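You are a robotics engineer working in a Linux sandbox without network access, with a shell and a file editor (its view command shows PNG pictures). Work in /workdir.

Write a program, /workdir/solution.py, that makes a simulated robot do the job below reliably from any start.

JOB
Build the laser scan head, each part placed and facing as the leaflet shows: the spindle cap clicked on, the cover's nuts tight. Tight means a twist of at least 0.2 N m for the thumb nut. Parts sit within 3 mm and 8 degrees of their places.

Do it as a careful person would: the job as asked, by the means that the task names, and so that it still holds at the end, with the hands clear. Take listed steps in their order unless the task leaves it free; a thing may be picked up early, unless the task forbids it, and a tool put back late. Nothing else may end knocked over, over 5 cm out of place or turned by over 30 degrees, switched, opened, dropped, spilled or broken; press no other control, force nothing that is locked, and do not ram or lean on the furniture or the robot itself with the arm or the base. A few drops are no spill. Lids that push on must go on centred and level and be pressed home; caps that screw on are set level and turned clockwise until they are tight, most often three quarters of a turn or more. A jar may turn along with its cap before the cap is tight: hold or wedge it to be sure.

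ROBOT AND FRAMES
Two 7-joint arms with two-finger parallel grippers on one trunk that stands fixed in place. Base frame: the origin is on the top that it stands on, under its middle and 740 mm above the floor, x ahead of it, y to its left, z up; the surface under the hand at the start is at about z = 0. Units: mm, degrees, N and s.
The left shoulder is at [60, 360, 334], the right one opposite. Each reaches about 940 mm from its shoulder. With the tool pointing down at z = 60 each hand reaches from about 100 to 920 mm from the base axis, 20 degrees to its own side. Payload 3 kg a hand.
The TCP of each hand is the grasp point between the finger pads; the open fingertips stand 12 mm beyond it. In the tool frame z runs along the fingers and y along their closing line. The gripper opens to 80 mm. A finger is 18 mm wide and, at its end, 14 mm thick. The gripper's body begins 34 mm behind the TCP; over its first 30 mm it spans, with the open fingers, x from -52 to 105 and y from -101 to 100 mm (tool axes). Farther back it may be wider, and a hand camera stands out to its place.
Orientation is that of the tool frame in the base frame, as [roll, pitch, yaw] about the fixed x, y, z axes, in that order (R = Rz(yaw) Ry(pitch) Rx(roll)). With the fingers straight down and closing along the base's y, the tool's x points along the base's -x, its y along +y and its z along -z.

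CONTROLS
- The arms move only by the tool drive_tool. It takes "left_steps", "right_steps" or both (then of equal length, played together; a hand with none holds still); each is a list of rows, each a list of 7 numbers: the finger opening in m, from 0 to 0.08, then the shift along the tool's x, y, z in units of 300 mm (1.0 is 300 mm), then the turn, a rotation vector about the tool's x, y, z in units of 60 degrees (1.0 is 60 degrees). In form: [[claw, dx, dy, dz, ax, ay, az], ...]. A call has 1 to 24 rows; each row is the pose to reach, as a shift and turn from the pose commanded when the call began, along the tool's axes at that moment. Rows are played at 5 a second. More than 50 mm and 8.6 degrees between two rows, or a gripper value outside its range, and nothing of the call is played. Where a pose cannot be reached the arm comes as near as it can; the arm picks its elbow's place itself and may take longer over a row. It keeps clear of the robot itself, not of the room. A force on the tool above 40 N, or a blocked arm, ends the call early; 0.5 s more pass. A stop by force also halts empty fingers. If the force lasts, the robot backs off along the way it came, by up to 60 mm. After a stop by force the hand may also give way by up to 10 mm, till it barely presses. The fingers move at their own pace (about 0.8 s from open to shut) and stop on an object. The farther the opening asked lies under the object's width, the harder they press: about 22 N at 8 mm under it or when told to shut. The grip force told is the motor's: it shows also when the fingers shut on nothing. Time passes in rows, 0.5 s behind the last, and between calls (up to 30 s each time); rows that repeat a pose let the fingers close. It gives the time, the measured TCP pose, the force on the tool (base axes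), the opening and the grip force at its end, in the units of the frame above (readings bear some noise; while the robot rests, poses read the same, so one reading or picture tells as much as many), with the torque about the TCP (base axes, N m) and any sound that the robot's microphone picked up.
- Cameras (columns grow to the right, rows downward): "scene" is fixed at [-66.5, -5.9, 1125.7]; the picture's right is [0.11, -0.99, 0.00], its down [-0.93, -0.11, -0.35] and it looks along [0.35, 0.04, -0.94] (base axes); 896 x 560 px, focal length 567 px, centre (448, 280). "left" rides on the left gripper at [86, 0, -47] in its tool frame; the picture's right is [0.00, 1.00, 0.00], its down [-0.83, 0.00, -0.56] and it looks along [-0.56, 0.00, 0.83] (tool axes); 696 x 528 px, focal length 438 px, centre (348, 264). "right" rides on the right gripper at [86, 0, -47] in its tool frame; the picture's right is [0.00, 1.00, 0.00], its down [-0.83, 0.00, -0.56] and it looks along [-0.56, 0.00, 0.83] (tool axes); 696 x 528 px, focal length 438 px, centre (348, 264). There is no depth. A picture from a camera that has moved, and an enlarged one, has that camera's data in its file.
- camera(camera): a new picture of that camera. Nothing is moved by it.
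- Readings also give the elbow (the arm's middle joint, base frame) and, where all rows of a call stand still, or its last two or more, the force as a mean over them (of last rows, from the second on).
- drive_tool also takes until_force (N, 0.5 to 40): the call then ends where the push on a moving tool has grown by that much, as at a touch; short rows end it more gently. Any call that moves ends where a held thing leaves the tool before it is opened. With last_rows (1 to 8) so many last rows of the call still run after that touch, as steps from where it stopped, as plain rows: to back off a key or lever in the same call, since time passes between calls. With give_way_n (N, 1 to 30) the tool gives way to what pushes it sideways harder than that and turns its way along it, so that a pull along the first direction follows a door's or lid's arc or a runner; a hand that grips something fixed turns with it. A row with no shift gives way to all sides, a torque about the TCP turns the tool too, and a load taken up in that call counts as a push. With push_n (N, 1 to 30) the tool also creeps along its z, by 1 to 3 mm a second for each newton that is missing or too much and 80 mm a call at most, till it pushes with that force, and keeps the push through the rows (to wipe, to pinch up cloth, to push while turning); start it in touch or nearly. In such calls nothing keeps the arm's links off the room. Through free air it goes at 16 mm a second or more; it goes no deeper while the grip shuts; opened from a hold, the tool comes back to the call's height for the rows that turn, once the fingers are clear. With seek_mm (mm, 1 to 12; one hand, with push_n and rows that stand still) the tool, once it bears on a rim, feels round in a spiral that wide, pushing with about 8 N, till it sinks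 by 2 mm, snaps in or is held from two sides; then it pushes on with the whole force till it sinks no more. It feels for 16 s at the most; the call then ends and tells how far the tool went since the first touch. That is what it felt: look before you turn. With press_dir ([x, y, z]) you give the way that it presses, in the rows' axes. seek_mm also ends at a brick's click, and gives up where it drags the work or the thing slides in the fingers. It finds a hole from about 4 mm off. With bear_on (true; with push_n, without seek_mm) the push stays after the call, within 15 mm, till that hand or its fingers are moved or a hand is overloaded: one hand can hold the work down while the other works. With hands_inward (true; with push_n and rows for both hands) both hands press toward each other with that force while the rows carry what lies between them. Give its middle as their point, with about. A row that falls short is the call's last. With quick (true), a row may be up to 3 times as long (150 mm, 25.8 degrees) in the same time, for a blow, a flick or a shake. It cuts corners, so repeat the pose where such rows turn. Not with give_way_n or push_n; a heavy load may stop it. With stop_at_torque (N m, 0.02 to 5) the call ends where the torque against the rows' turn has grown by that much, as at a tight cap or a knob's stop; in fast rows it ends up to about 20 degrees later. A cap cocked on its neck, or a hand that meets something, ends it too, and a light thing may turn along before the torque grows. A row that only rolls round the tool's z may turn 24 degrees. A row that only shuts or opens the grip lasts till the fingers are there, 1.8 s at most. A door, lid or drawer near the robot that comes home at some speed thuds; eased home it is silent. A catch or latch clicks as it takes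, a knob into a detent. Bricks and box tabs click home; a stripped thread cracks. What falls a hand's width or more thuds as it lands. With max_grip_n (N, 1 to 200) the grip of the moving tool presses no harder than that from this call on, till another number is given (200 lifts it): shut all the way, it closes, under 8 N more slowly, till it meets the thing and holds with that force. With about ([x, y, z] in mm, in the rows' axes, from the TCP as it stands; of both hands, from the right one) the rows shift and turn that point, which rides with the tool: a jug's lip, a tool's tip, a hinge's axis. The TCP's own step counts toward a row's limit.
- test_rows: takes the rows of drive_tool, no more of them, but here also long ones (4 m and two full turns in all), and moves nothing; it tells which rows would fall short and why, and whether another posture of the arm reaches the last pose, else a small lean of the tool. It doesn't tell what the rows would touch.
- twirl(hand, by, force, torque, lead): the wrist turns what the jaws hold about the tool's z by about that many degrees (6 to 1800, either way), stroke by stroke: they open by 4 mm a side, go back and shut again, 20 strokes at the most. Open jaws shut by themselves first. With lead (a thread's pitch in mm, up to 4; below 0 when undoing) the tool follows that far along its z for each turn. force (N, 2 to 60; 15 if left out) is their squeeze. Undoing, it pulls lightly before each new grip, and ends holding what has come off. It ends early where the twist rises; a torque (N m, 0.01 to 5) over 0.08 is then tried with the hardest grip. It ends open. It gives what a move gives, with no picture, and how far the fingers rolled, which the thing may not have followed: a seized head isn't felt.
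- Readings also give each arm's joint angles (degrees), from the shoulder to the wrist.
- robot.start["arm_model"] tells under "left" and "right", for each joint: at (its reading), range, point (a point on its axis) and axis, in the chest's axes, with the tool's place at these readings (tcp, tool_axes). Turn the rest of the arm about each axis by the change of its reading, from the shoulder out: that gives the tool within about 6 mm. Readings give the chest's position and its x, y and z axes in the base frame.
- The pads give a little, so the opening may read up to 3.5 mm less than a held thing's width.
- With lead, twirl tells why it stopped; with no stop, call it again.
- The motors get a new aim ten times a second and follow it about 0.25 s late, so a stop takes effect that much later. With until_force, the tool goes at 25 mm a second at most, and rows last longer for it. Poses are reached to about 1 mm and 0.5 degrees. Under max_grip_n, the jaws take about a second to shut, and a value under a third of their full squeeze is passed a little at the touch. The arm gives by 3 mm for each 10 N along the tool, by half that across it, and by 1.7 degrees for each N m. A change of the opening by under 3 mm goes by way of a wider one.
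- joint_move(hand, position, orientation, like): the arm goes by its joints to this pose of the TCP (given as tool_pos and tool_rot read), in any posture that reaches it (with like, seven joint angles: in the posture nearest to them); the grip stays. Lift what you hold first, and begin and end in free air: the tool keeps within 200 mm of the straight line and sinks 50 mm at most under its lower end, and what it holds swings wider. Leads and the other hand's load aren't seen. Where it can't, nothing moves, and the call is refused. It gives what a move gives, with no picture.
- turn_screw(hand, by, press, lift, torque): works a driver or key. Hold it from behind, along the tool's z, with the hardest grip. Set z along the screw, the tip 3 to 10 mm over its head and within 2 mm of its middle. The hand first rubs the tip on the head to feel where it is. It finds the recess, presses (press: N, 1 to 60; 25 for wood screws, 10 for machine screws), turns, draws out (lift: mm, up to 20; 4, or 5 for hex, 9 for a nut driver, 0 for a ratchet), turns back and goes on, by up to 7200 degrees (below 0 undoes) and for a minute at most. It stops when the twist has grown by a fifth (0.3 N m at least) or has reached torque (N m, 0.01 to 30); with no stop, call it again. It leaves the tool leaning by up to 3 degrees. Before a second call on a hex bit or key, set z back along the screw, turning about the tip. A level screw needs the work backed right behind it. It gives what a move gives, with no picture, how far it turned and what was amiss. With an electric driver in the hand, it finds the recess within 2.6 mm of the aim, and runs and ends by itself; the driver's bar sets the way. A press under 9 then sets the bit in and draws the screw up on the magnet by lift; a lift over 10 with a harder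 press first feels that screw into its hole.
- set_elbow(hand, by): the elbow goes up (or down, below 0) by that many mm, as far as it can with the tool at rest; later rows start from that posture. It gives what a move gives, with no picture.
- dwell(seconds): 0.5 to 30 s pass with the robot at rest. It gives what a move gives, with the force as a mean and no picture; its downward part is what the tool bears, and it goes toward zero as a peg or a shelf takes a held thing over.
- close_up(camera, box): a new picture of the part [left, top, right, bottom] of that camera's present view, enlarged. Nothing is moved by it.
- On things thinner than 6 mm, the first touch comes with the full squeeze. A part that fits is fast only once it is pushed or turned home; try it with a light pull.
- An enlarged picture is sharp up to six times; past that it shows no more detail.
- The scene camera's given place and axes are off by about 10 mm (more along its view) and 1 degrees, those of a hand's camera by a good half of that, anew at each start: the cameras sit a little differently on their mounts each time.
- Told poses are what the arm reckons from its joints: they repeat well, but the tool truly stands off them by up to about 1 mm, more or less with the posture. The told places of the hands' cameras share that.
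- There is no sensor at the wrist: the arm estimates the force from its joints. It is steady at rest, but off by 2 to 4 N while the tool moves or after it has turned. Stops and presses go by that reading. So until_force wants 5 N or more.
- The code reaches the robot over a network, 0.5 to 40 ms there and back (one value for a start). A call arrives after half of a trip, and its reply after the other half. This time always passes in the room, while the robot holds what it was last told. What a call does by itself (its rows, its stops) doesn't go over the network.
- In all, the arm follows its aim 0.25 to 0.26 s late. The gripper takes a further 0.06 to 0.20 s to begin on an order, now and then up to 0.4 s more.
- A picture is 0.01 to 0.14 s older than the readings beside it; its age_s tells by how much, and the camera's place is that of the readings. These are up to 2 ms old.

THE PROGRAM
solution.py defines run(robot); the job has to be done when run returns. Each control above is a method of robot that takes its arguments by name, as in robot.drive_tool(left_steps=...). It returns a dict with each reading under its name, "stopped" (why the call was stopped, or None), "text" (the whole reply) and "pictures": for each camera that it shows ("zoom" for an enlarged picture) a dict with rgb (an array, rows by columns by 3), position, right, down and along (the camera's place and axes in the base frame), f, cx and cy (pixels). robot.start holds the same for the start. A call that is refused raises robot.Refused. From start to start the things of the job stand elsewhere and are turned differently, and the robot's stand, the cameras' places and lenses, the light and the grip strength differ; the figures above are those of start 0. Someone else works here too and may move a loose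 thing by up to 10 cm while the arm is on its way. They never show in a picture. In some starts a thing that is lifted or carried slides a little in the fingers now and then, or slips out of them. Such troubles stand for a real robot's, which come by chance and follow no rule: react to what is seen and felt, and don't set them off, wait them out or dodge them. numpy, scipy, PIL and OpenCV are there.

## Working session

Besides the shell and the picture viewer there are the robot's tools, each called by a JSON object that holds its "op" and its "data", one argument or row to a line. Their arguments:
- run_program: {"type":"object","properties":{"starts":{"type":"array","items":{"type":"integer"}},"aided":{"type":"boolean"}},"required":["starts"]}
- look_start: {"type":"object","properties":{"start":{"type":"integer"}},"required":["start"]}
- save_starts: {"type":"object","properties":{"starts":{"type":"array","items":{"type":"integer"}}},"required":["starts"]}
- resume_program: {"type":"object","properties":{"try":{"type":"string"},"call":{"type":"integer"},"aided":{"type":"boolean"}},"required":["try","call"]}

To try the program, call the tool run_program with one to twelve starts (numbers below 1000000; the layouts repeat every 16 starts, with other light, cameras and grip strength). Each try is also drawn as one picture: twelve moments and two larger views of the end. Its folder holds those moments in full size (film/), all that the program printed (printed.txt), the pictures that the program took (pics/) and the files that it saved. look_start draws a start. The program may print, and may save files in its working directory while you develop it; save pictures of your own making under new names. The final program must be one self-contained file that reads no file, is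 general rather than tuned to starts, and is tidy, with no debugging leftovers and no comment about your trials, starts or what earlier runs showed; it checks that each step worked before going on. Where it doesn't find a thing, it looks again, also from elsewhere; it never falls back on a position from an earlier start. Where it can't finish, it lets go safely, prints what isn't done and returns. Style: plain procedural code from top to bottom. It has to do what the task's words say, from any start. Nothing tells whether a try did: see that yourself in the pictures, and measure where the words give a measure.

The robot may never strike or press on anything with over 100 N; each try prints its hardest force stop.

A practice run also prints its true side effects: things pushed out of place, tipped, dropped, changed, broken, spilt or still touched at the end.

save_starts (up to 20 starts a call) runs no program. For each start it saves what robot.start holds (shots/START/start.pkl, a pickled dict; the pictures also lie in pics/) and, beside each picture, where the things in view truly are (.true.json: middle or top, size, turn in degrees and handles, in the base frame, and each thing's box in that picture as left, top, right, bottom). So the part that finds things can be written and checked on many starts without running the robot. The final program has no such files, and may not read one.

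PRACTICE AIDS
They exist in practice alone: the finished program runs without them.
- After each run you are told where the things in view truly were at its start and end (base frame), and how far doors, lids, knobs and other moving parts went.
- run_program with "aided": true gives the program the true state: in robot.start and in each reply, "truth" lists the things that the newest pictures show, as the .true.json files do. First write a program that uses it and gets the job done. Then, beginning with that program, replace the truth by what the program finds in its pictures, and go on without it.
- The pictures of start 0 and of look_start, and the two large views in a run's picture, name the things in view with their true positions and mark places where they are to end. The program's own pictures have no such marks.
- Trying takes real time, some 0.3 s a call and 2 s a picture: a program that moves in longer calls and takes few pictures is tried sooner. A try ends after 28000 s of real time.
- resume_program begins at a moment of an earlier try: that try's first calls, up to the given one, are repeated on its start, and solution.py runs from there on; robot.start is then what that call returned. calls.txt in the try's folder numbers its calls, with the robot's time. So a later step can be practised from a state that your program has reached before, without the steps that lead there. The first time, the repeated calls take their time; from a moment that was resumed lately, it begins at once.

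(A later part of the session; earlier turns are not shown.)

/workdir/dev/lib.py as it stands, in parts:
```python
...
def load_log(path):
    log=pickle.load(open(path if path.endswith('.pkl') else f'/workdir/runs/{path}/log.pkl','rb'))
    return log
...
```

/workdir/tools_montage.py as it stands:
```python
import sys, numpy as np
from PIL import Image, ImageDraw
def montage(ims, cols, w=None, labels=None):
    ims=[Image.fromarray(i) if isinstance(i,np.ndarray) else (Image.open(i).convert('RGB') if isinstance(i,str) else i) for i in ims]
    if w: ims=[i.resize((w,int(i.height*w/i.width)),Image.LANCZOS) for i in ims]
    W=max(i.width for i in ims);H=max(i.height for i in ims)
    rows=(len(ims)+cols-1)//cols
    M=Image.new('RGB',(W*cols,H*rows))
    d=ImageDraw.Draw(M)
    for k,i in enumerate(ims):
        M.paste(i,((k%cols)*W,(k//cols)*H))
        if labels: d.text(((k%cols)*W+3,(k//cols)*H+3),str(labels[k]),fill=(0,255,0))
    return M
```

View /workdir/runs/025_start45/film.png

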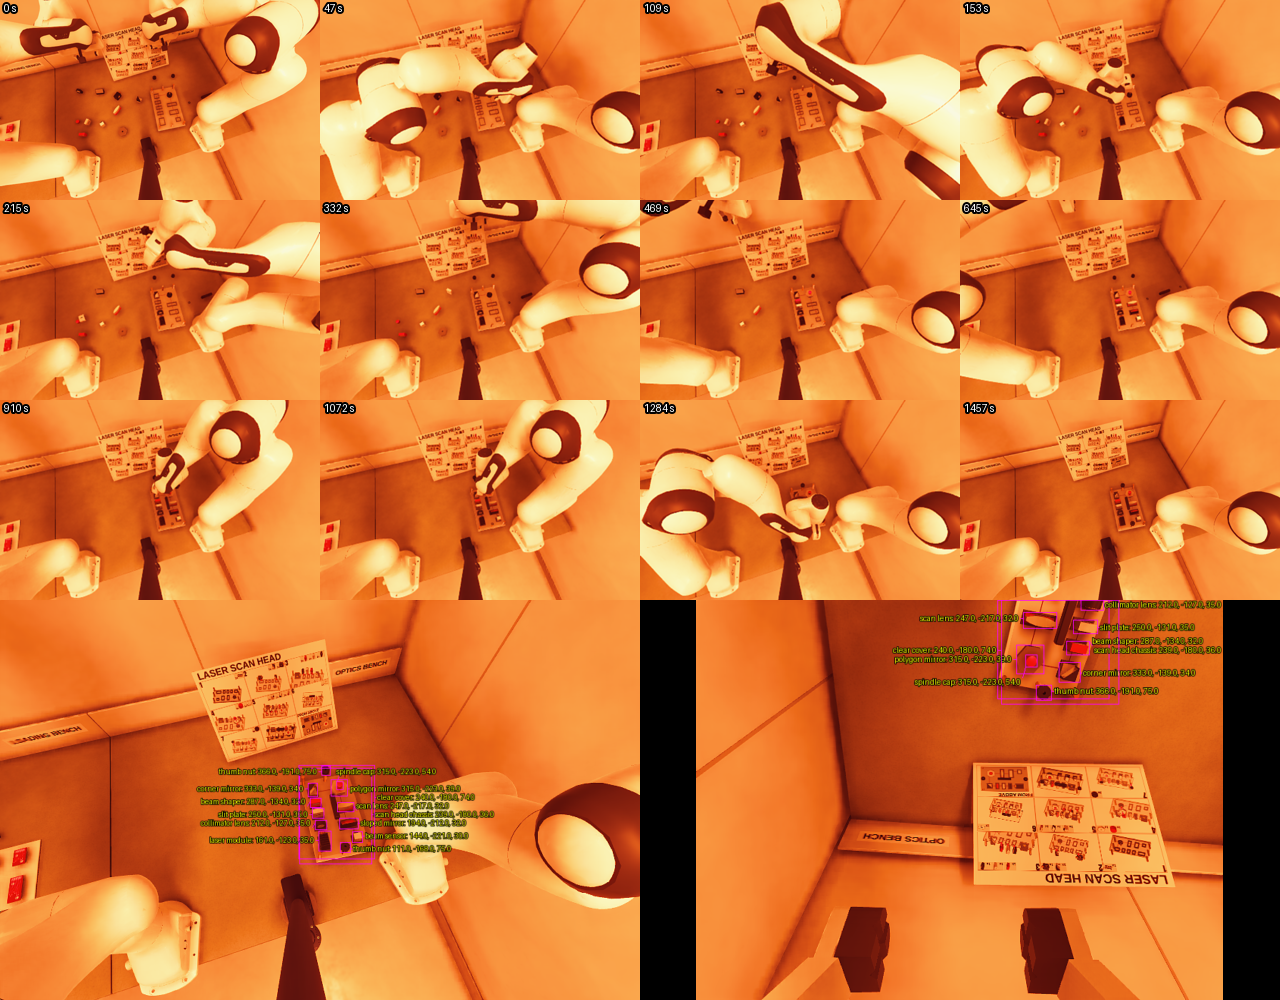

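```bash
cd /workdir && python - <<'EOF'
exec(open('/workdir/dev/lib.py').read())
log=load_log('025_start48'); n=-1
for name,args,r in log:
    n+=not isinstance(r,str)
    if 498<=n<=545 and not isinstance(r,str) and 'left_tool_pos' in r:
        h=args.get('hand') or ('left' if 'left_steps' in args else 'right')
        print(n,name[:5],h[0],args.get('by',''),r[h+'_tool_pos'],np.round(r[h+'_tool_rot']).astype(int).tolist(),np.round(r[h+'_joint angles']).astype(int).tolist(),r[h+'_grip_width'],np.round(r[h+'_wrist_force']).astype(int).tolist(),r.get('fingers rolled',''),(r['stopped'] or '')[:40],[k for k in r if 'short' in k])
EOF
sed -n '/\[132\]/,/\[250\]/p' runs/025_start45/notes.txt | cut -c1-190; sed -n '/\[446\]/,/\[500\]/p' runs/025_start45/notes.txt | cut -c1-190
```

```text
498 drive r  [92.4, -36.0, 92.4] [180, 0, 8] [84, -3, 1, 169, 2, 14, -105] 25.2 [0, 0, -1]   []
499 drive r  [92.3, -36.4, 89.5] [180, 0, 8] [84, -2, 1, 169, 1, 13, -105] 24.5 [-1, 0, 0]  stopped in row 3 (right hand): the force []
500 twirl r 80 [91.3, -36.6, 88.9] [180, 0, -12] [79, -2, 6, 169, 1, 13, -85] 39.1 [-1, 0, -1] 80.0  []
501 drive r  [92.2, -35.8, 83.7] [180, 0, 8] [79, 0, 6, 169, 0, 12, -104] 39.1 [-1, -1, 0]   []
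502 twirl r 80 [91.5, -36.5, 83.1] [180, 0, -12] [75, 0, 10, 169, 1, 12, -84] 40.5 [0, 0, 0] 80.0  []
503 drive r  [92.4, -36.0, 83.2] [180, 0, 8] [74, 0, 10, 169, 0, 11, -104] 40.5 [-2, 0, 0]   []
504 twirl r 80 [91.5, -36.8, 82.9] [-180, 0, -12] [71, 0, 14, 169, 1, 11, -84] 41.1 [-1, 0, 0] 80.0  []
505 drive r  [91.9, -35.9, 83.3] [180, 0, 8] [70, 0, 14, 169, 1, 12, -104] 41.1 [0, -1, -1]   []
506 twirl r 80 [92.1, -36.9, 82.7] [180, 0, -12] [67, 0, 17, 169, 2, 12, -85] 41.1 [0, 0, 0] 80.0  []
507 drive r  [92.1, -36.4, 83.2] [180, 0, 8] [67, 0, 18, 169, 1, 12, -105] 41.1 [-1, 0, -1]   []
508 twirl r 80 [91.4, -36.8, 83.7] [-180, 0, -12] [64, 0, 21, 169, 2, 11, -86] 40.5 [-1, 0, -1] 80.0  []
509 drive r  [92.6, -36.2, 82.8] [-180, 0, 8] [64, 0, 21, 169, 2, 11, -106] 40.5 [-2, 1, -1]   []
510 twirl r 80 [91.2, -36.9, 82.2] [180, 0, -12] [62, 0, 23, 169, 1, 11, -85] 39.1 [0, -1, -2] 80.0  []
511 drive r  [92.2, -35.2, 83.7] [180, 0, 9] [61, 0, 23, 169, 1, 12, -105] 39.1 [-2, 1, 0]   []
512 twirl r 80 [91.6, -36.9, 82.8] [-180, 0, -12] [59, 0, 26, 169, 3, 10, -86] 40.8 [0, 1, -1] 80.0  []
513 drive r  [92.0, -35.7, 83.0] [180, 0, 8] [59, 0, 26, 169, 0, 12, -104] 40.8 [0, -2, -1]   []
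514 twirl r 80 [92.3, -37.9, 82.9] [180, 0, 8] [59, 0, 26, 169, 1, 12, -104] 26.2 [-2, 2, -1] 0.0 the force on the tool passed its limit a []
515 drive r  [92.0, -34.9, 83.3] [-180, 0, 9] [59, 0, 26, 169, 0, 12, -104] 26.9 [-3, 3, 0]   []
516 twirl r 80 [88.3, -34.8, 82.9] [180, 0, -12] [58, 0, 28, 169, 1, 12, -84] 41.1 [-1, -1, -1] 80.0  []
517 drive r  [92.1, -36.0, 83.3] [-180, 0, 8] [57, 0, 27, 169, 2, 11, -106] 41.1 [-2, 0, 0]   []
518 twirl r 80 [89.3, -35.4, 83.6] [-180, 1, -12] [56, 0, 30, 169, 4, 11, -87] 41.1 [0, -1, -1] 80.0  []
519 drive r  [92.7, -35.8, 83.3] [180, 0, 8] [56, 0, 29, 169, 2, 12, -106] 41.1 [-1, 0, -1]   []
520 twirl r 80 [89.6, -35.9, 84.7] [180, 1, -12] [55, -1, 31, 169, 5, 12, -87] 39.1 [-1, 0, -2] 80.0  []
521 drive r  [92.0, -36.3, 83.7] [180, 0, 9] [54, 0, 30, 169, 2, 12, -106] 39.1 [-2, 0, -1]   []
522 twirl r 80 [88.7, -36.2, 84.7] [180, 0, -12] [53, -1, 32, 169, 2, 12, -85] 39.4 [0, 1, 0] 80.0  []
523 drive r  [91.7, -35.5, 83.4] [180, 0, 8] [53, 0, 32, 169, 0, 11, -104] 39.4 [-1, 0, -2]   []
524 twirl r 80 [89.1, -36.5, 83.1] [180, 0, -12] [52, 0, 33, 169, 1, 11, -84] 40.5 [0, 0, -2] 80.0  []
525 drive r  [92.4, -35.5, 82.6] [180, 0, 8] [52, 0, 33, 169, 0, 11, -104] 40.5 [-1, -1, 0]   []
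526 twirl r 80 [86.0, -38.9, 82.6] [180, 0, -12] [51, -1, 35, 169, 2, 11, -85] 40.8 [-1, -1, -1] 80.0  []
527 drive r  [91.8, -36.3, 83.2] [180, 0, 8] [51, 0, 34, 169, 1, 12, -105] 40.8 [-1, 0, 0]   []
528 twirl r 80 [87.7, -39.0, 82.0] [180, 0, -12] [50, 0, 36, 169, 2, 11, -85] 40.1 [-1, -1, -1] 80.0  []
529 drive r  [92.6, -36.3, 83.6] [180, 0, 8] [50, 0, 35, 169, 2, 12, -106] 40.1 [-1, -1, 0]   []
530 twirl r 80 [87.3, -38.7, 83.6] [180, 0, -12] [49, -1, 37, 169, 4, 12, -86] 40.1 [0, -1, 0] 80.0  []
531 drive r  [92.4, -35.7, 83.0] [-180, 0, 8] [48, 0, 36, 169, 1, 11, -105] 40.1 [-1, -1, -1]   []
532 twirl r 80 [88.1, -40.3, 82.8] [-180, 0, -12] [48, -1, 38, 170, 3, 11, -85] 40.5 [0, -1, -1] 80.0  []
533 drive r  [92.6, -36.0, 83.5] [-180, 0, 8] [48, 0, 37, 169, 2, 11, -105] 40.5 [-1, -1, 0]   []
534 twirl r 80 [86.2, -39.8, 81.7] [180, 0, -12] [48, 0, 38, 170, 3, 11, -85] 41.5 [0, -2, -2] 80.0  []
535 drive r  [92.1, -35.8, 83.4] [-180, 0, 9] [48, 0, 37, 169, 2, 11, -106] 41.5 [-2, 0, 0]   []
536 twirl r 80 [86.5, -39.8, 82.7] [-180, 0, -12] [47, -1, 39, 170, 4, 11, -86] 39.1 [0, -2, -1] 80.0  []
537 drive r  [92.4, -35.6, 83.6] [180, 0, 8] [47, 0, 38, 169, 2, 12, -106] 39.1 [-1, -2, -1]   []
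538 twirl r 80 [86.3, -38.7, 82.6] [-180, 0, -12] [46, -1, 40, 169, 3, 11, -85] 39.1 [0, 0, -1] 80.0  []
539 drive r  [91.5, -36.1, 83.5] [-180, 0, 8] [46, 0, 39, 169, 2, 12, -105] 39.1 [-1, 0, -1]   []
540 twirl r 80 [85.2, -39.5, 82.4] [180, 0, -12] [46, -1, 40, 170, 2, 11, -84] 39.8 [0, 0, -1] 80.0  []
541 drive r  [91.8, -35.6, 83.6] [180, 0, 8] [46, 0, 39, 169, 1, 12, -105] 39.8 [-2, -1, -2]   []
542 twirl r 80 [95.1, -43.8, 81.5] [180, 0, -11] [44, -1, 40, 170, 1, 11, -86] 0.0 [0, -1, 0] 60.0 the grip shut on nothing []
543 drive r  [94.5, -36.7, 82.6] [180, 0, 8] [44, 0, 40, 169, 0, 11, -104] 0.0 [10, -4, -3]   []
544 twirl r 80 [94.6, -36.6, 82.6] [180, 0, 8] [44, 0, 40, 169, 0, 11, -104] 0.0 [1, -2, -1] 0.0 the jaws are shut, and hold nothing []
545 drive r  [94.4, -36.4, 83.6] [-180, 0, 8] [45, 0, 40, 169, 3, 12, -107] 0.0 [7, -2, -4]   []
[132] lifted 0.0 [-0.9, 0.5, -0.7] None
[132] LOST slit plate 0.0 None None
[166] leads slit plate [(1539, [303.0, 343.0]), (-148, [392.0, -221.0]), (-88, [379.0, -243.0]), (-208, [257.0, 205.0]), (-174, [399.0, -149.0]), (-94, [325.0, 137.0]), (-260, [502.0, 239.0]
[188]   lies slit plate 1320 0.83 [ 1.    0.   -0.01] off truth [-20.69  -3.57   7.52] yaw -79.9 tilt 90.4/90
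[188]   lies slit plate 1320 0.83 [ 1.    0.   -0.01] off truth [-20.69  -3.57   7.52] yaw -79.6 tilt 90.4/90
[188]   lies slit plate 1398 0.69 [ 1.   -0.    0.01] off truth [21.74  3.41  7.21] yaw -80.4 tilt 89.6/90
[188] PLAN slit plate ('slit plate', 'left', 'turn', 12.3, 32.0, 144, [-5.0, 28.0, 2.0, 125.0, 5.0, 81.0, 4.0])
[193] find again slit plate 1809 0.92 off truth [-20.71  -3.4    8.18] yaw -80.1 tilt 90.4/90
[195] find again slit plate 1960 0.93 off truth [-20.51  -2.98   8.68] yaw -80.0 tilt 90.4/90
[197] shut 31.0 of 32.00473222304128 45.0
[198] lifted 31.0 [0.0, -2.2, -0.2] None
[202] hold 0.64 [-0.06  0.09  0.54] [-0.17 -0.11  0.11] off truth [-0.17  0.06  1.14] yaw 0.1 tilt 4.6/8
[204] stood False [ 0.75 -0.47  0.98] [-1.3, 0.0, 4.6]
[229]   lies slit plate 1077 0.92 [ 0. -0.  1.] off truth [-0.77  1.02  0.06] yaw -0.5 tilt 0.1/0
[229]   lies slit plate 1073 0.92 [-0.  0.  1.] off truth [-0.77  1.02  0.06] yaw -0.5 tilt 0.1/0
[229]   lies slit plate 981 0.79 [-0. -0. -1.] off truth [-0.76  0.94 43.07] yaw -0.5 tilt 179.9/0
[229] PLAN slit plate ('slit plate', 'left', 'seat', 0.5, 32.0, 180, [43.0, 12.0, -0.0, 139.0, 0.0, 28.0, -2.0])
[236] find again slit plate 1284 0.95 off truth [0.12 1.43 0.6 ] yaw -0.1 tilt 0.0/0
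[238] find again slit plate 1378 0.88 off truth [-0.19  1.11  0.81] yaw 0.0 tilt 0.0/0
[240] shut 31.5 of 32 44.4
[241] lifted 31.5 [0.9, -0.6, -0.9] None
[244] chassis 0.84 [ 0.66 -0.13  0.  ] [0.15 0.05 0.13]
[244] hold 0.71 [0.03 0.41 0.35] [ 0.07 -0.12 -0.19] off truth [-0.07  1.27  0.76] yaw 0.2 tilt 0.1/0
[246] chassis 0.84 [ 0.27 -0.05  0.18] [-0.13 -0.05  0.07]
[246] hold 0.87 [-0.03  0.16  0.25] [ 0.04  0.04 -0.04] off truth [0.24 0.91 0.11] yaw 0.7 tilt 0.2/0
[248] down True [-0.19 -0.2   5.61] [1.3, -0.2, -1.2] None
[249] down True [-0.29  0.    0.11] [-0.5, 0.9, 1.6] None
[252] chassis 0.81 [ 0.1  -0.13 -0.29] [ 0.13  0.03 -0.03]
[252] seated 0.91 [0.2  0.16 0.72] [-0.02  0.31 -0.12] off truth [0.5  1.17 0.2 ] yaw 0.4 tilt 0.0/0
[252] PLAN beam shaper ('beam shaper', 'right', 'seat', 4.7, 32.0, 165, [47.0, 51.0, 33.0, 83.0, -13.0, 53.0, -89.0])
[259] find again beam shaper 2161 0.96 off truth [-0.71  0.62  0.74] yaw -0.6 tilt 0.0/0
[261] find again beam shaper 2322 0.96 off truth [-0.05  0.34  0.92] yaw -0.6 tilt 0.0/0
[263] shut 31.5 of 32 44.9
[264] lifted 31.5 [-0.7, 0.4, -1.1] None
[267] chassis 0.85 [-1.1  -0.31  0.27] [-0.17 -0.02 -0.21]
[267] hold 0.89 [ 0.53 -0.1   0.26] [-0.16  0.09  0.21] off truth [0.64 0.21 0.23] yaw -0.5 tilt 0.3/0
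[269] chassis 0.82 [-0.35 -0.25 -0.04] [-0.09 -0.05  0.02]
[269] hold 0.86 [-0.26  0.08  0.04] [ 0.04 -0.16 -0.2 ] off truth [0.57 0.15 0.56] yaw 0.2 tilt 0.3/0
[271] down True [0.52 0.06 0.41] [0.2, 0.5, 1.2] None
[274] chassis 0.85 [-0.05 -0.24 -0.46] [ 0.07  0.11 -0.01]
[274] seated 0.93 [0.19 0.04 0.25] [0.04 0.03 0.05] off truth [ 0.08 -0.21  0.05] yaw 0.2 tilt 0.1/0
[274] PLAN polygon mirror ('polygon mirror', 'left', 'seat', 4.2, 46.8, 165, [61.0, -7.0, 8.0, 167.0, -7.0, 34.0, -13.0])
[281] find again polygon mirror 409 0.81 off truth [0.47 1.49 0.05] yaw 0.4 tilt 0.0/0
[283] find again polygon mirror 611 0.85 off truth [0.58 1.09 0.4 ] yaw -0.0 tilt 0.0/0
[285] shut 46.0 of 46.8 44.9
[286] lifted 46.0 [1.4, -0.7, -1.2] None
[289] chassis 0.85 [1.49 1.11 0.7 ] [0.08 0.01 0.17]
[289] hold 0.86 [0.43 0.72 0.02] [ 0.07 -0.08  0.13] off truth [1.11 1.33 0.48] yaw 0.2 tilt 0.4/0
[291] chassis 0.85 [-0.13  0.04 -0.25] [ 0.02  0.05 -0.02]
[291] hold 0.9 [ 0.1  -0.02  0.06] [ 0.06 -0.04 -0.08] off truth [0.73 0.8  0.86] yaw 0.4 tilt 0.2/0
[293] down False [-0.03  0.47  0.77] [2.7, 1.3, 4.9] None
[296] chassis 0.85 [-0.45  0.37 -0.33] [0.08 0.02 0.02]
[296] seated 0.86 [-0.36  0.26  0.65] [-1.2  -0.13  0.37] off truth [ 0.83  0.5  -0.12] yaw 0.4 tilt 0.1/0
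[296] PLAN spindle cap ('spindle cap', 'left', 'seat', 7.9, 20.0, 165, [-20.0, -9.0, 21.0, 169.0, 5.0, 35.0, -5.0])
[301] find again spindle cap 797 0.87 off truth [-0.29  0.77  0.3 ] yaw -7.5 tilt 0.0/0
[303] find again spindle cap 815 0.88 off truth [-0.51  0.46  0.48] yaw -6.8 tilt 0.0/0
[305] shut 18.8 of 20 44.9
[306] lifted 18.8 [-0.7, 1.2, -0.3] None
[310] chassis 0.86 [ 0.22 -0.69  0.48] [-0.12  0.    0.03]
[310] hold 0.84 [0.33 0.38 0.36] [-0.12  0.01 -0.13] off truth [ 0.7   0.68 -0.28] yaw -6.5 tilt 0.2/1
[312] chassis 0.84 [0.35 0.1  0.14] [ 0.01  0.01 -0.04]
[312] hold 0.85 [ 0.12  0.2  -0.03] [-0.09 -0.05 -0.1 ] off truth [1.1  1.24 0.59] yaw -6.4 tilt 0.2/1
[314] down False [-0.06  0.11  0.35] [-4.5, 9.4, 19.8] snap
[317] chassis 0.87 [-0.24  0.07 -0.27] [ 0.03 -0.05 -0.01]
[317] seated 0.89 [-0.03 -0.02  0.57] [-0.02 -0.12 -0.02] off truth [1.   0.29 0.14] yaw -5.6 tilt 0.2/0
[317] PLAN beam sensor ('beam sensor', 'right', 'stand', 7.6, 22.0, 180, [72.0, 28.0, 0.0, 113.0, -0.0, 39.0, 50.0])
[324] find again beam sensor 906 0.95 off truth [-0.7   0.57  0.21] yaw -0.4 tilt 0.0/0
[326] find again beam sensor 877 0.93 off truth [-0.7   0.61  0.35] yaw -0.7 tilt 0.0/0
[328] shut 21.2 of 22 44.9
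[329] lifted 21.2 [-0.1, -0.1, -0.9] None
[332] SLID 0.4 0.9
[332] hold 0.9 [-0.49  0.46  3.36] [-0.11  0.56  0.15] off truth [-0.62  0.72 -0.1 ] yaw -0.2 tilt 0.5/0
[334] stood False [0.64 0.16 0.4 ] [-0.5, 0.0, 4.6]
[336] PLAN beam sensor ('beam sensor', 'left', 'seat', 7.1, 23.6, 165, [20.0, 13.0, 23.0, 144.0, 24.0, 15.0, -71.0])
[343] find again beam sensor 1036 0.95 off truth [0.09 0.38 0.52] yaw 0.2 tilt 0.0/0
[345] find again beam sensor 911 0.91 off truth [0.21 0.82 0.75] yaw 0.1 tilt 0.0/0
[347] shut 23.0 of 23.6 45.4
[348] lifted 23.0 [1.2, 1.2, -1.4] None
[351] chassis 0.87 [ 0.72 -0.22 -0.69] [-0.09 -0.14  0.05]
[351] hold 0.84 [0.16 0.44 0.35] [ 0.16  0.03 -0.08] off truth [1.19 1.36 0.08] yaw 0.2 tilt 0.2/0
[353] chassis 0.83 [-0.32 -0.3   1.13] [ 0.09 -0.05 -0.02]
[353] hold 0.85 [-0.07 -0.09  0.08] [ 0.14 -0.02 -0.02] off truth [1.17 1.71 0.63] yaw -0.3 tilt 0.4/0
[355] down True [-0.2   0.47  6.14] [-0.1, -0.9, -1.3] None
[356] down True [-0.3   0.47  6.14] [0.6, 1.4, 2.3] None
[357] SEEK stopped in row 2 (left hand): it sank and bears again, or is held from two sides; the commanded pose is now the measured one [-0.2   0.87 -0.16]
[360] chassis 0.87 [ 0.04  0.21 -0.86] [ 0.08  0.03 -0.01]
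[360] seated 0.93 [-0.3   0.51  1.  ] [-0.13  0.07 -0.39] off truth [1.22 0.62 0.37] yaw 0.4 tilt 0.1/0
[360] PLAN sloped mirror ('sloped mirror', 'left', 'seat', 0.6, 50.0, 180, [20.0, 7.0, -0.0, 148.0, -0.0, 25.0, 9.0])
[364] find again sloped mirror 1988 0.98 off truth [-0.21  1.42  0.09] yaw -0.3 tilt 0.0/0
[366] find again sloped mirror 2259 0.98 off truth [0.07 0.8  0.5 ] yaw 0.0 tilt 0.0/0
[368] shut 49.5 of 50 44.6
[369] lifted 49.5 [-1.4, -0.9, -2.1] None
[372] chassis 0.85 [-0.61  0.01  1.1 ] [-0.13  0.07  0.04]
[372] hold 0.91 [ 0.7  -0.1   0.15] [ 0.24 -0.27 -0.11] off truth [1.12 0.45 0.45] yaw 0.8 tilt 0.3/1
[374] chassis 0.84 [ 0.52 -0.09 -0.5 ] [ 0.12  0.09 -0.07]
[374] hold 0.95 [0.23 0.16 0.06] [ 0.12 -0.18  0.1 ] off truth [1.15 0.6  0.28] yaw 0.2 tilt 0.5/1
[376] down True [ 0.36 -0.46  5.81] [-0.1, 1.1, 1.1] None
[377] down True [ 0.36 -0.36  5.31] [0.4, 0.4, 0.0] None
[378] down False [-0.04 -0.16  0.21] [-0.4, 0.6, 2.1] None
[381] chassis 0.82 [-0.69  0.24 -0.59] [-0.04 -0.11  0.05]
[381] seated 0.91 [ 0.75 -0.18  0.46] [-0.16 -0.79 -0.14] off truth [0.54 0.91 0.29] yaw 0.4 tilt 0.2/0
[381] PLAN scan lens ('scan lens', 'left', 'seat', 1.6, 56.0, 180, [43.0, -7.0, -0.0, 167.0, -0.0, 20.0, -93.0])
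[385] find again scan lens 2113 0.93 off truth [ 0.75 -0.08  0.68] yaw 0.3 tilt 0.0/0
[387] find again scan lens 2228 0.87 off truth [0.92 0.55 0.41] yaw 0.4 tilt 0.0/0
[389] shut 55.5 of 56 44.6
[390] lifted 55.5 [0.8, 1.6, -0.5] None
[393] chassis 0.8 [ 0.03  0.23 -0.01] [-0.1   0.12 -0.03]
[393] hold 0.96 [-0.35 -0.17  0.29] [-0.07 -0.16 -0.13] off truth [1.17 0.79 0.22] yaw 0.4 tilt 0.3/0
[395] chassis 0.84 [ 0.3  -0.14  0.31] [ 0.12 -0.04 -0.01]
[395] hold 0.79 [-0.09 -0.02 -0.08] [-0.1   0.11 -0.17] off truth [0.73 0.16 0.3 ] yaw -0.4 tilt 0.2/0
[397] down False [-0.06 -0.52  0.3 ] [1.9, 1.0, 3.6] None
[400] chassis 0.81 [ 0.3   0.21 -0.42] [-0.03  0.03  0.04]
[400] seated 0.84 [-0.11 -0.7   0.66] [-0.25  0.39 -0.03] off truth [ 0.94  0.97 -0.1 ] yaw 0.4 tilt 0.1/0
[400] PLAN clear cover ('clear cover', 'right', 'push', 16.1, 20.0, 150, [-81.0, -83.0, 96.0, 171.0, 66.0, 90.0, 106.0])
[410] find again clear cover 1512 0.83 off truth [-0.02  0.14 -1.06] yaw -0.7 tilt 0.0/0
[412] find again clear cover 2382 0.92 off truth [-0.74  0.47 -0.77] yaw -0.7 tilt 0.0/0
[416] PLAN clear cover ('clear cover', 'left', 'seat', 6.3, 16.0, 165, [73.0, 55.0, 2.0, 72.0, 2.0, 38.0, -13.0])
[424] find again clear cover 1560 0.74 off truth [ 1.49 -0.06 -0.82] yaw -0.1 tilt 0.0/0
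[426] find again clear cover 1382 0.63 off truth [ 1.48 -1.27  0.04] yaw 0.3 tilt 0.0/0
[428] shut 16.0 of 16 45.0
[429] lifted 16.0 [-1.2, -1.5, -2.1] None
[435] chassis 0.77 [-1.1  -0.39  0.21] [ 0.01  0.01 -0.04]
[435] hold 0.87 [-0.43  0.05  0.18] [-0.    0.06 -0.04] off truth [-1.76  0.6   0.43] yaw 0.4 tilt 0.2/0
[437] chassis 0.75 [ 0.48 -0.19  0.29] [ 0.03 -0.07  0.  ]
[437] hold 0.83 [ 0.4  -0.03 -0.2 ] [-0.01 -0.38 -0.04] off truth [-1.24  0.68  0.59] yaw 0.4 tilt 0.6/0
[439] down True [-0.68  0.37  0.  ] [-4.3, 2.4, -1.3] None
[442] chassis 0.79 [-0.62  0.69 -1.09] [-0.06  0.16  0.  ]
[442] seated 0.82 [-0.92 -0.11 -1.55] [-0.01  0.56 -0.05] off truth [-0.8   0.54  0.08] yaw 0.4 tilt 0.1/0
[442] PLAN thumb nut 1 ('thumb nut 1', 'left', 'seat', 1.4, 25.5, 180, [59.0, 57.0, 0.0, 64.0, -0.0, 59.0, -13.0])
[446] find again thumb nut 1 979 0.71 off truth [1.25 0.26 0.39] yaw -4.7 tilt 0.0/0
[448] find again thumb nut 1 1023 0.73 off truth [1.07 0.59 0.87] yaw -7.6 tilt 0.0/0
[450] shut 0.0 of 25.5 34.8
[450] LOST thumb nut 1 0.0 None None
[452] lifted 36.0 [-1.2, 0.5, -1.3] None
[487] leads thumb nut 1 [(1309, [526.0, -310.0]), (33, [389.0, -241.0]), (-2, [390.0, -233.0]), (7, [398.0, -154.0]), (-75, [98.0, -91.0]), (-259, [508.0, -182.0]), (98, [62.0, 12.0]), (-76,
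[509]   lies thumb nut 1 927 0.63 [-0.01 -0.01  1.  ] off truth [ 0.51  0.92 -0.11] yaw -3.5 tilt 0.6/0
[509]   lies thumb nut 1 924 0.63 [ 0.01 -0.01  1.  ] off truth [ 0.51  0.92 -0.11] yaw -3.5 tilt 0.6/0
[509]   lies thumb nut 1 919 0.64 [-0.01  0.01  1.  ] off truth [ 0.52  0.92 -0.11] yaw -3.5 tilt 0.6/0
[509] PLAN thumb nut 1 ('thumb nut 1', 'right', 'seat', 2.1, 25.5, 180, [6.0, 12.0, 0.0, 143.0, -0.0, 25.0, 23.0])
[513] find again thumb nut 1 1039 0.76 off truth [0.15 0.95 0.45] yaw 2.6 tilt 0.0/0
[515] find again thumb nut 1 1071 0.71 off truth [-0.46  1.45  0.97] yaw 1.0 tilt 0.0/0
[517] shut 25.0 of 25.5 45.0
[518] lifted 25.0 [1.0, -0.1, -0.9] None
[521] chassis 0.89 [-0.64  0.21 -0.25] [ 0.06  0.1  -0.12]
[521] hold 0.7 [-0.02  0.33  0.32] [-0.   -0.08 -0.1 ] off truth [-1.09  0.98  1.25] yaw -3.5 tilt 0.1/0
[523] chassis 0.86 [0.1  0.05 0.41] [-0.02 -0.06  0.08]
[523] hold 0.68 [-0.02  0.13 -0.24] [ 0.04 -0.12 -0.12] off truth [-0.96  1.34  0.4 ] yaw -2.9 tilt 0.2/0
[525] on stud -85 55 [ 0.44 -0.22  7.93]
[556] twirl 2115.0 the twist at the wrist rose to the torque asked for [0.54 1.28 0.13] None
[558] twirl 2150.0 None [-1.26  0.28 -0.17] None
[561] chassis 0.85 [-0.78  1.06  0.01] [-0.07  0.01  0.35]
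[561] seated 0.72 [0.18 0.63 1.45] [-0.4   0.2  -0.25] off truth [ 0.17 -1.47  0.07] yaw -8.8 tilt 0.1/0
[561] PLAN thumb nut 2 ('thumb nut 2', 'left', 'seat', 2.1, 25.5, 180, [51.0, 38.0, -0.0, 97.0, 0.0, 44.0, 86.0])
[568] find again thumb nut 2 969 0.71 off truth [0.   1.12 0.4 ] yaw 0.5 tilt 0.0/0
[570] find again thumb nut 2 1048 0.67 off truth [-0.07  0.61  1.06] yaw -8.0 tilt 0.0/0
[572] shut 26.0 of 25.5 44.7
[573] lifted 26.0 [0.9, 0.0, -1.3] None
[577] chassis 0.76 [ 0.69 -0.56  0.38] [0.08 0.01 0.37]
[577] hold 0.6 [0.66 0.63 0.64] [-0.01 -0.22 -0.03] off truth [0.78 0.33 0.52] yaw -7.4 tilt 0.4/0
[579] chassis 0.72 [ 0.48 -0.01 -0.38] [ 0.02  0.   -0.15]
[579] hold 0.64 [ 0.28  0.13 -0.04] [ 0.01 -0.15 -0.03] off truth [0.81 1.16 0.67] yaw -7.2 tilt 0.1/0
[581] on stud -30 85 [-0.25  0.09  5.56]
[618] twirl 2061.0 the twist at the wrist rose to the torque asked for [-0.15  0.09 -0.14] None
[620] twirl 2096.0 None [-0.05  0.09 -0.24] None
[623] chassis 0.8 [-0.94  0.56 -0.77] [ 0.06 -0.03 -0.1 ]
[623] seated 0.7 [-0.44 -0.12  0.89] [-0.06 -0.24  0.42] off truth [1.81 0.48 0.31] yaw 3.8 tilt 0.1/0
[446] find again thumb nut 1 979 0.71 off truth [1.25 0.26 0.39] yaw -4.7 tilt 0.0/0
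[448] find again thumb nut 1 1023 0.73 off truth [1.07 0.59 0.87] yaw -7.6 tilt 0.0/0
[450] shut 0.0 of 25.5 34.8
[450] LOST thumb nut 1 0.0 None None
[452] lifted 36.0 [-1.2, 0.5, -1.3] None
[487] leads thumb nut 1 [(1309, [526.0, -310.0]), (33, [389.0, -241.0]), (-2, [390.0, -233.0]), (7, [398.0, -154.0]), (-75, [98.0, -91.0]), (-259, [508.0, -182.0]), (98, [62.0, 12.0]), (-76,
[509]   lies thumb nut 1 927 0.63 [-0.01 -0.01  1.  ] off truth [ 0.51  0.92 -0.11] yaw -3.5 tilt 0.6/0
[509]   lies thumb nut 1 924 0.63 [ 0.01 -0.01  1.  ] off truth [ 0.51  0.92 -0.11] yaw -3.5 tilt 0.6/0
[509]   lies thumb nut 1 919 0.64 [-0.01  0.01  1.  ] off truth [ 0.52  0.92 -0.11] yaw -3.5 tilt 0.6/0
[509] PLAN thumb nut 1 ('thumb nut 1', 'right', 'seat', 2.1, 25.5, 180, [6.0, 12.0, 0.0, 143.0, -0.0, 25.0, 23.0])
[513] find again thumb nut 1 1039 0.76 off truth [0.15 0.95 0.45] yaw 2.6 tilt 0.0/0
[515] find again thumb nut 1 1071 0.71 off truth [-0.46  1.45  0.97] yaw 1.0 tilt 0.0/0
[517] shut 25.0 of 25.5 45.0
[518] lifted 25.0 [1.0, -0.1, -0.9] None
[521] chassis 0.89 [-0.64  0.21 -0.25] [ 0.06  0.1  -0.12]
[521] hold 0.7 [-0.02  0.33  0.32] [-0.   -0.08 -0.1 ] off truth [-1.09  0.98  1.25] yaw -3.5 tilt 0.1/0
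[523] chassis 0.86 [0.1  0.05 0.41] [-0.02 -0.06  0.08]
[523] hold 0.68 [-0.02  0.13 -0.24] [ 0.04 -0.12 -0.12] off truth [-0.96  1.34  0.4 ] yaw -2.9 tilt 0.2/0
[525] on stud -85 55 [ 0.44 -0.22  7.93]
[556] twirl 2115.0 the twist at the wrist rose to the torque asked for [0.54 1.28 0.13] None
[558] twirl 2150.0 None [-1.26  0.28 -0.17] None
[561] chassis 0.85 [-0.78  1.06  0.01] [-0.07  0.01  0.35]
[561] seated 0.72 [0.18 0.63 1.45] [-0.4   0.2  -0.25] off truth [ 0.17 -1.47  0.07] yaw -8.8 tilt 0.1/0
[561] PLAN thumb nut 2 ('thumb nut 2', 'left', 'seat', 2.1, 25.5, 180, [51.0, 38.0, -0.0, 97.0, 0.0, 44.0, 86.0])
[568] find again thumb nut 2 969 0.71 off truth [0.   1.12 0.4 ] yaw 0.5 tilt 0.0/0
[570] find again thumb nut 2 1048 0.67 off truth [-0.07  0.61  1.06] yaw -8.0 tilt 0.0/0
[572] shut 26.0 of 25.5 44.7
[573] lifted 26.0 [0.9, 0.0, -1.3] None
[577] chassis 0.76 [ 0.69 -0.56  0.38] [0.08 0.01 0.37]
[577] hold 0.6 [0.66 0.63 0.64] [-0.01 -0.22 -0.03] off truth [0.78 0.33 0.52] yaw -7.4 tilt 0.4/0
[579] chassis 0.72 [ 0.48 -0.01 -0.38] [ 0.02  0.   -0.15]
[579] hold 0.64 [ 0.28  0.13 -0.04] [ 0.01 -0.15 -0.03] off truth [0.81 1.16 0.67] yaw -7.2 tilt 0.1/0
[581] on stud -30 85 [-0.25  0.09  5.56]
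[618] twirl 2061.0 the twist at the wrist rose to the torque asked for [-0.15  0.09 -0.14] None
[620] twirl 2096.0 None [-0.05  0.09 -0.24] None
[623] chassis 0.8 [-0.94  0.56 -0.77] [ 0.06 -0.03 -0.1 ]
[623] seated 0.7 [-0.44 -0.12  0.89] [-0.06 -0.24  0.42] off truth [1.81 0.48 0.31] yaw 3.8 tilt 0.1/0
```

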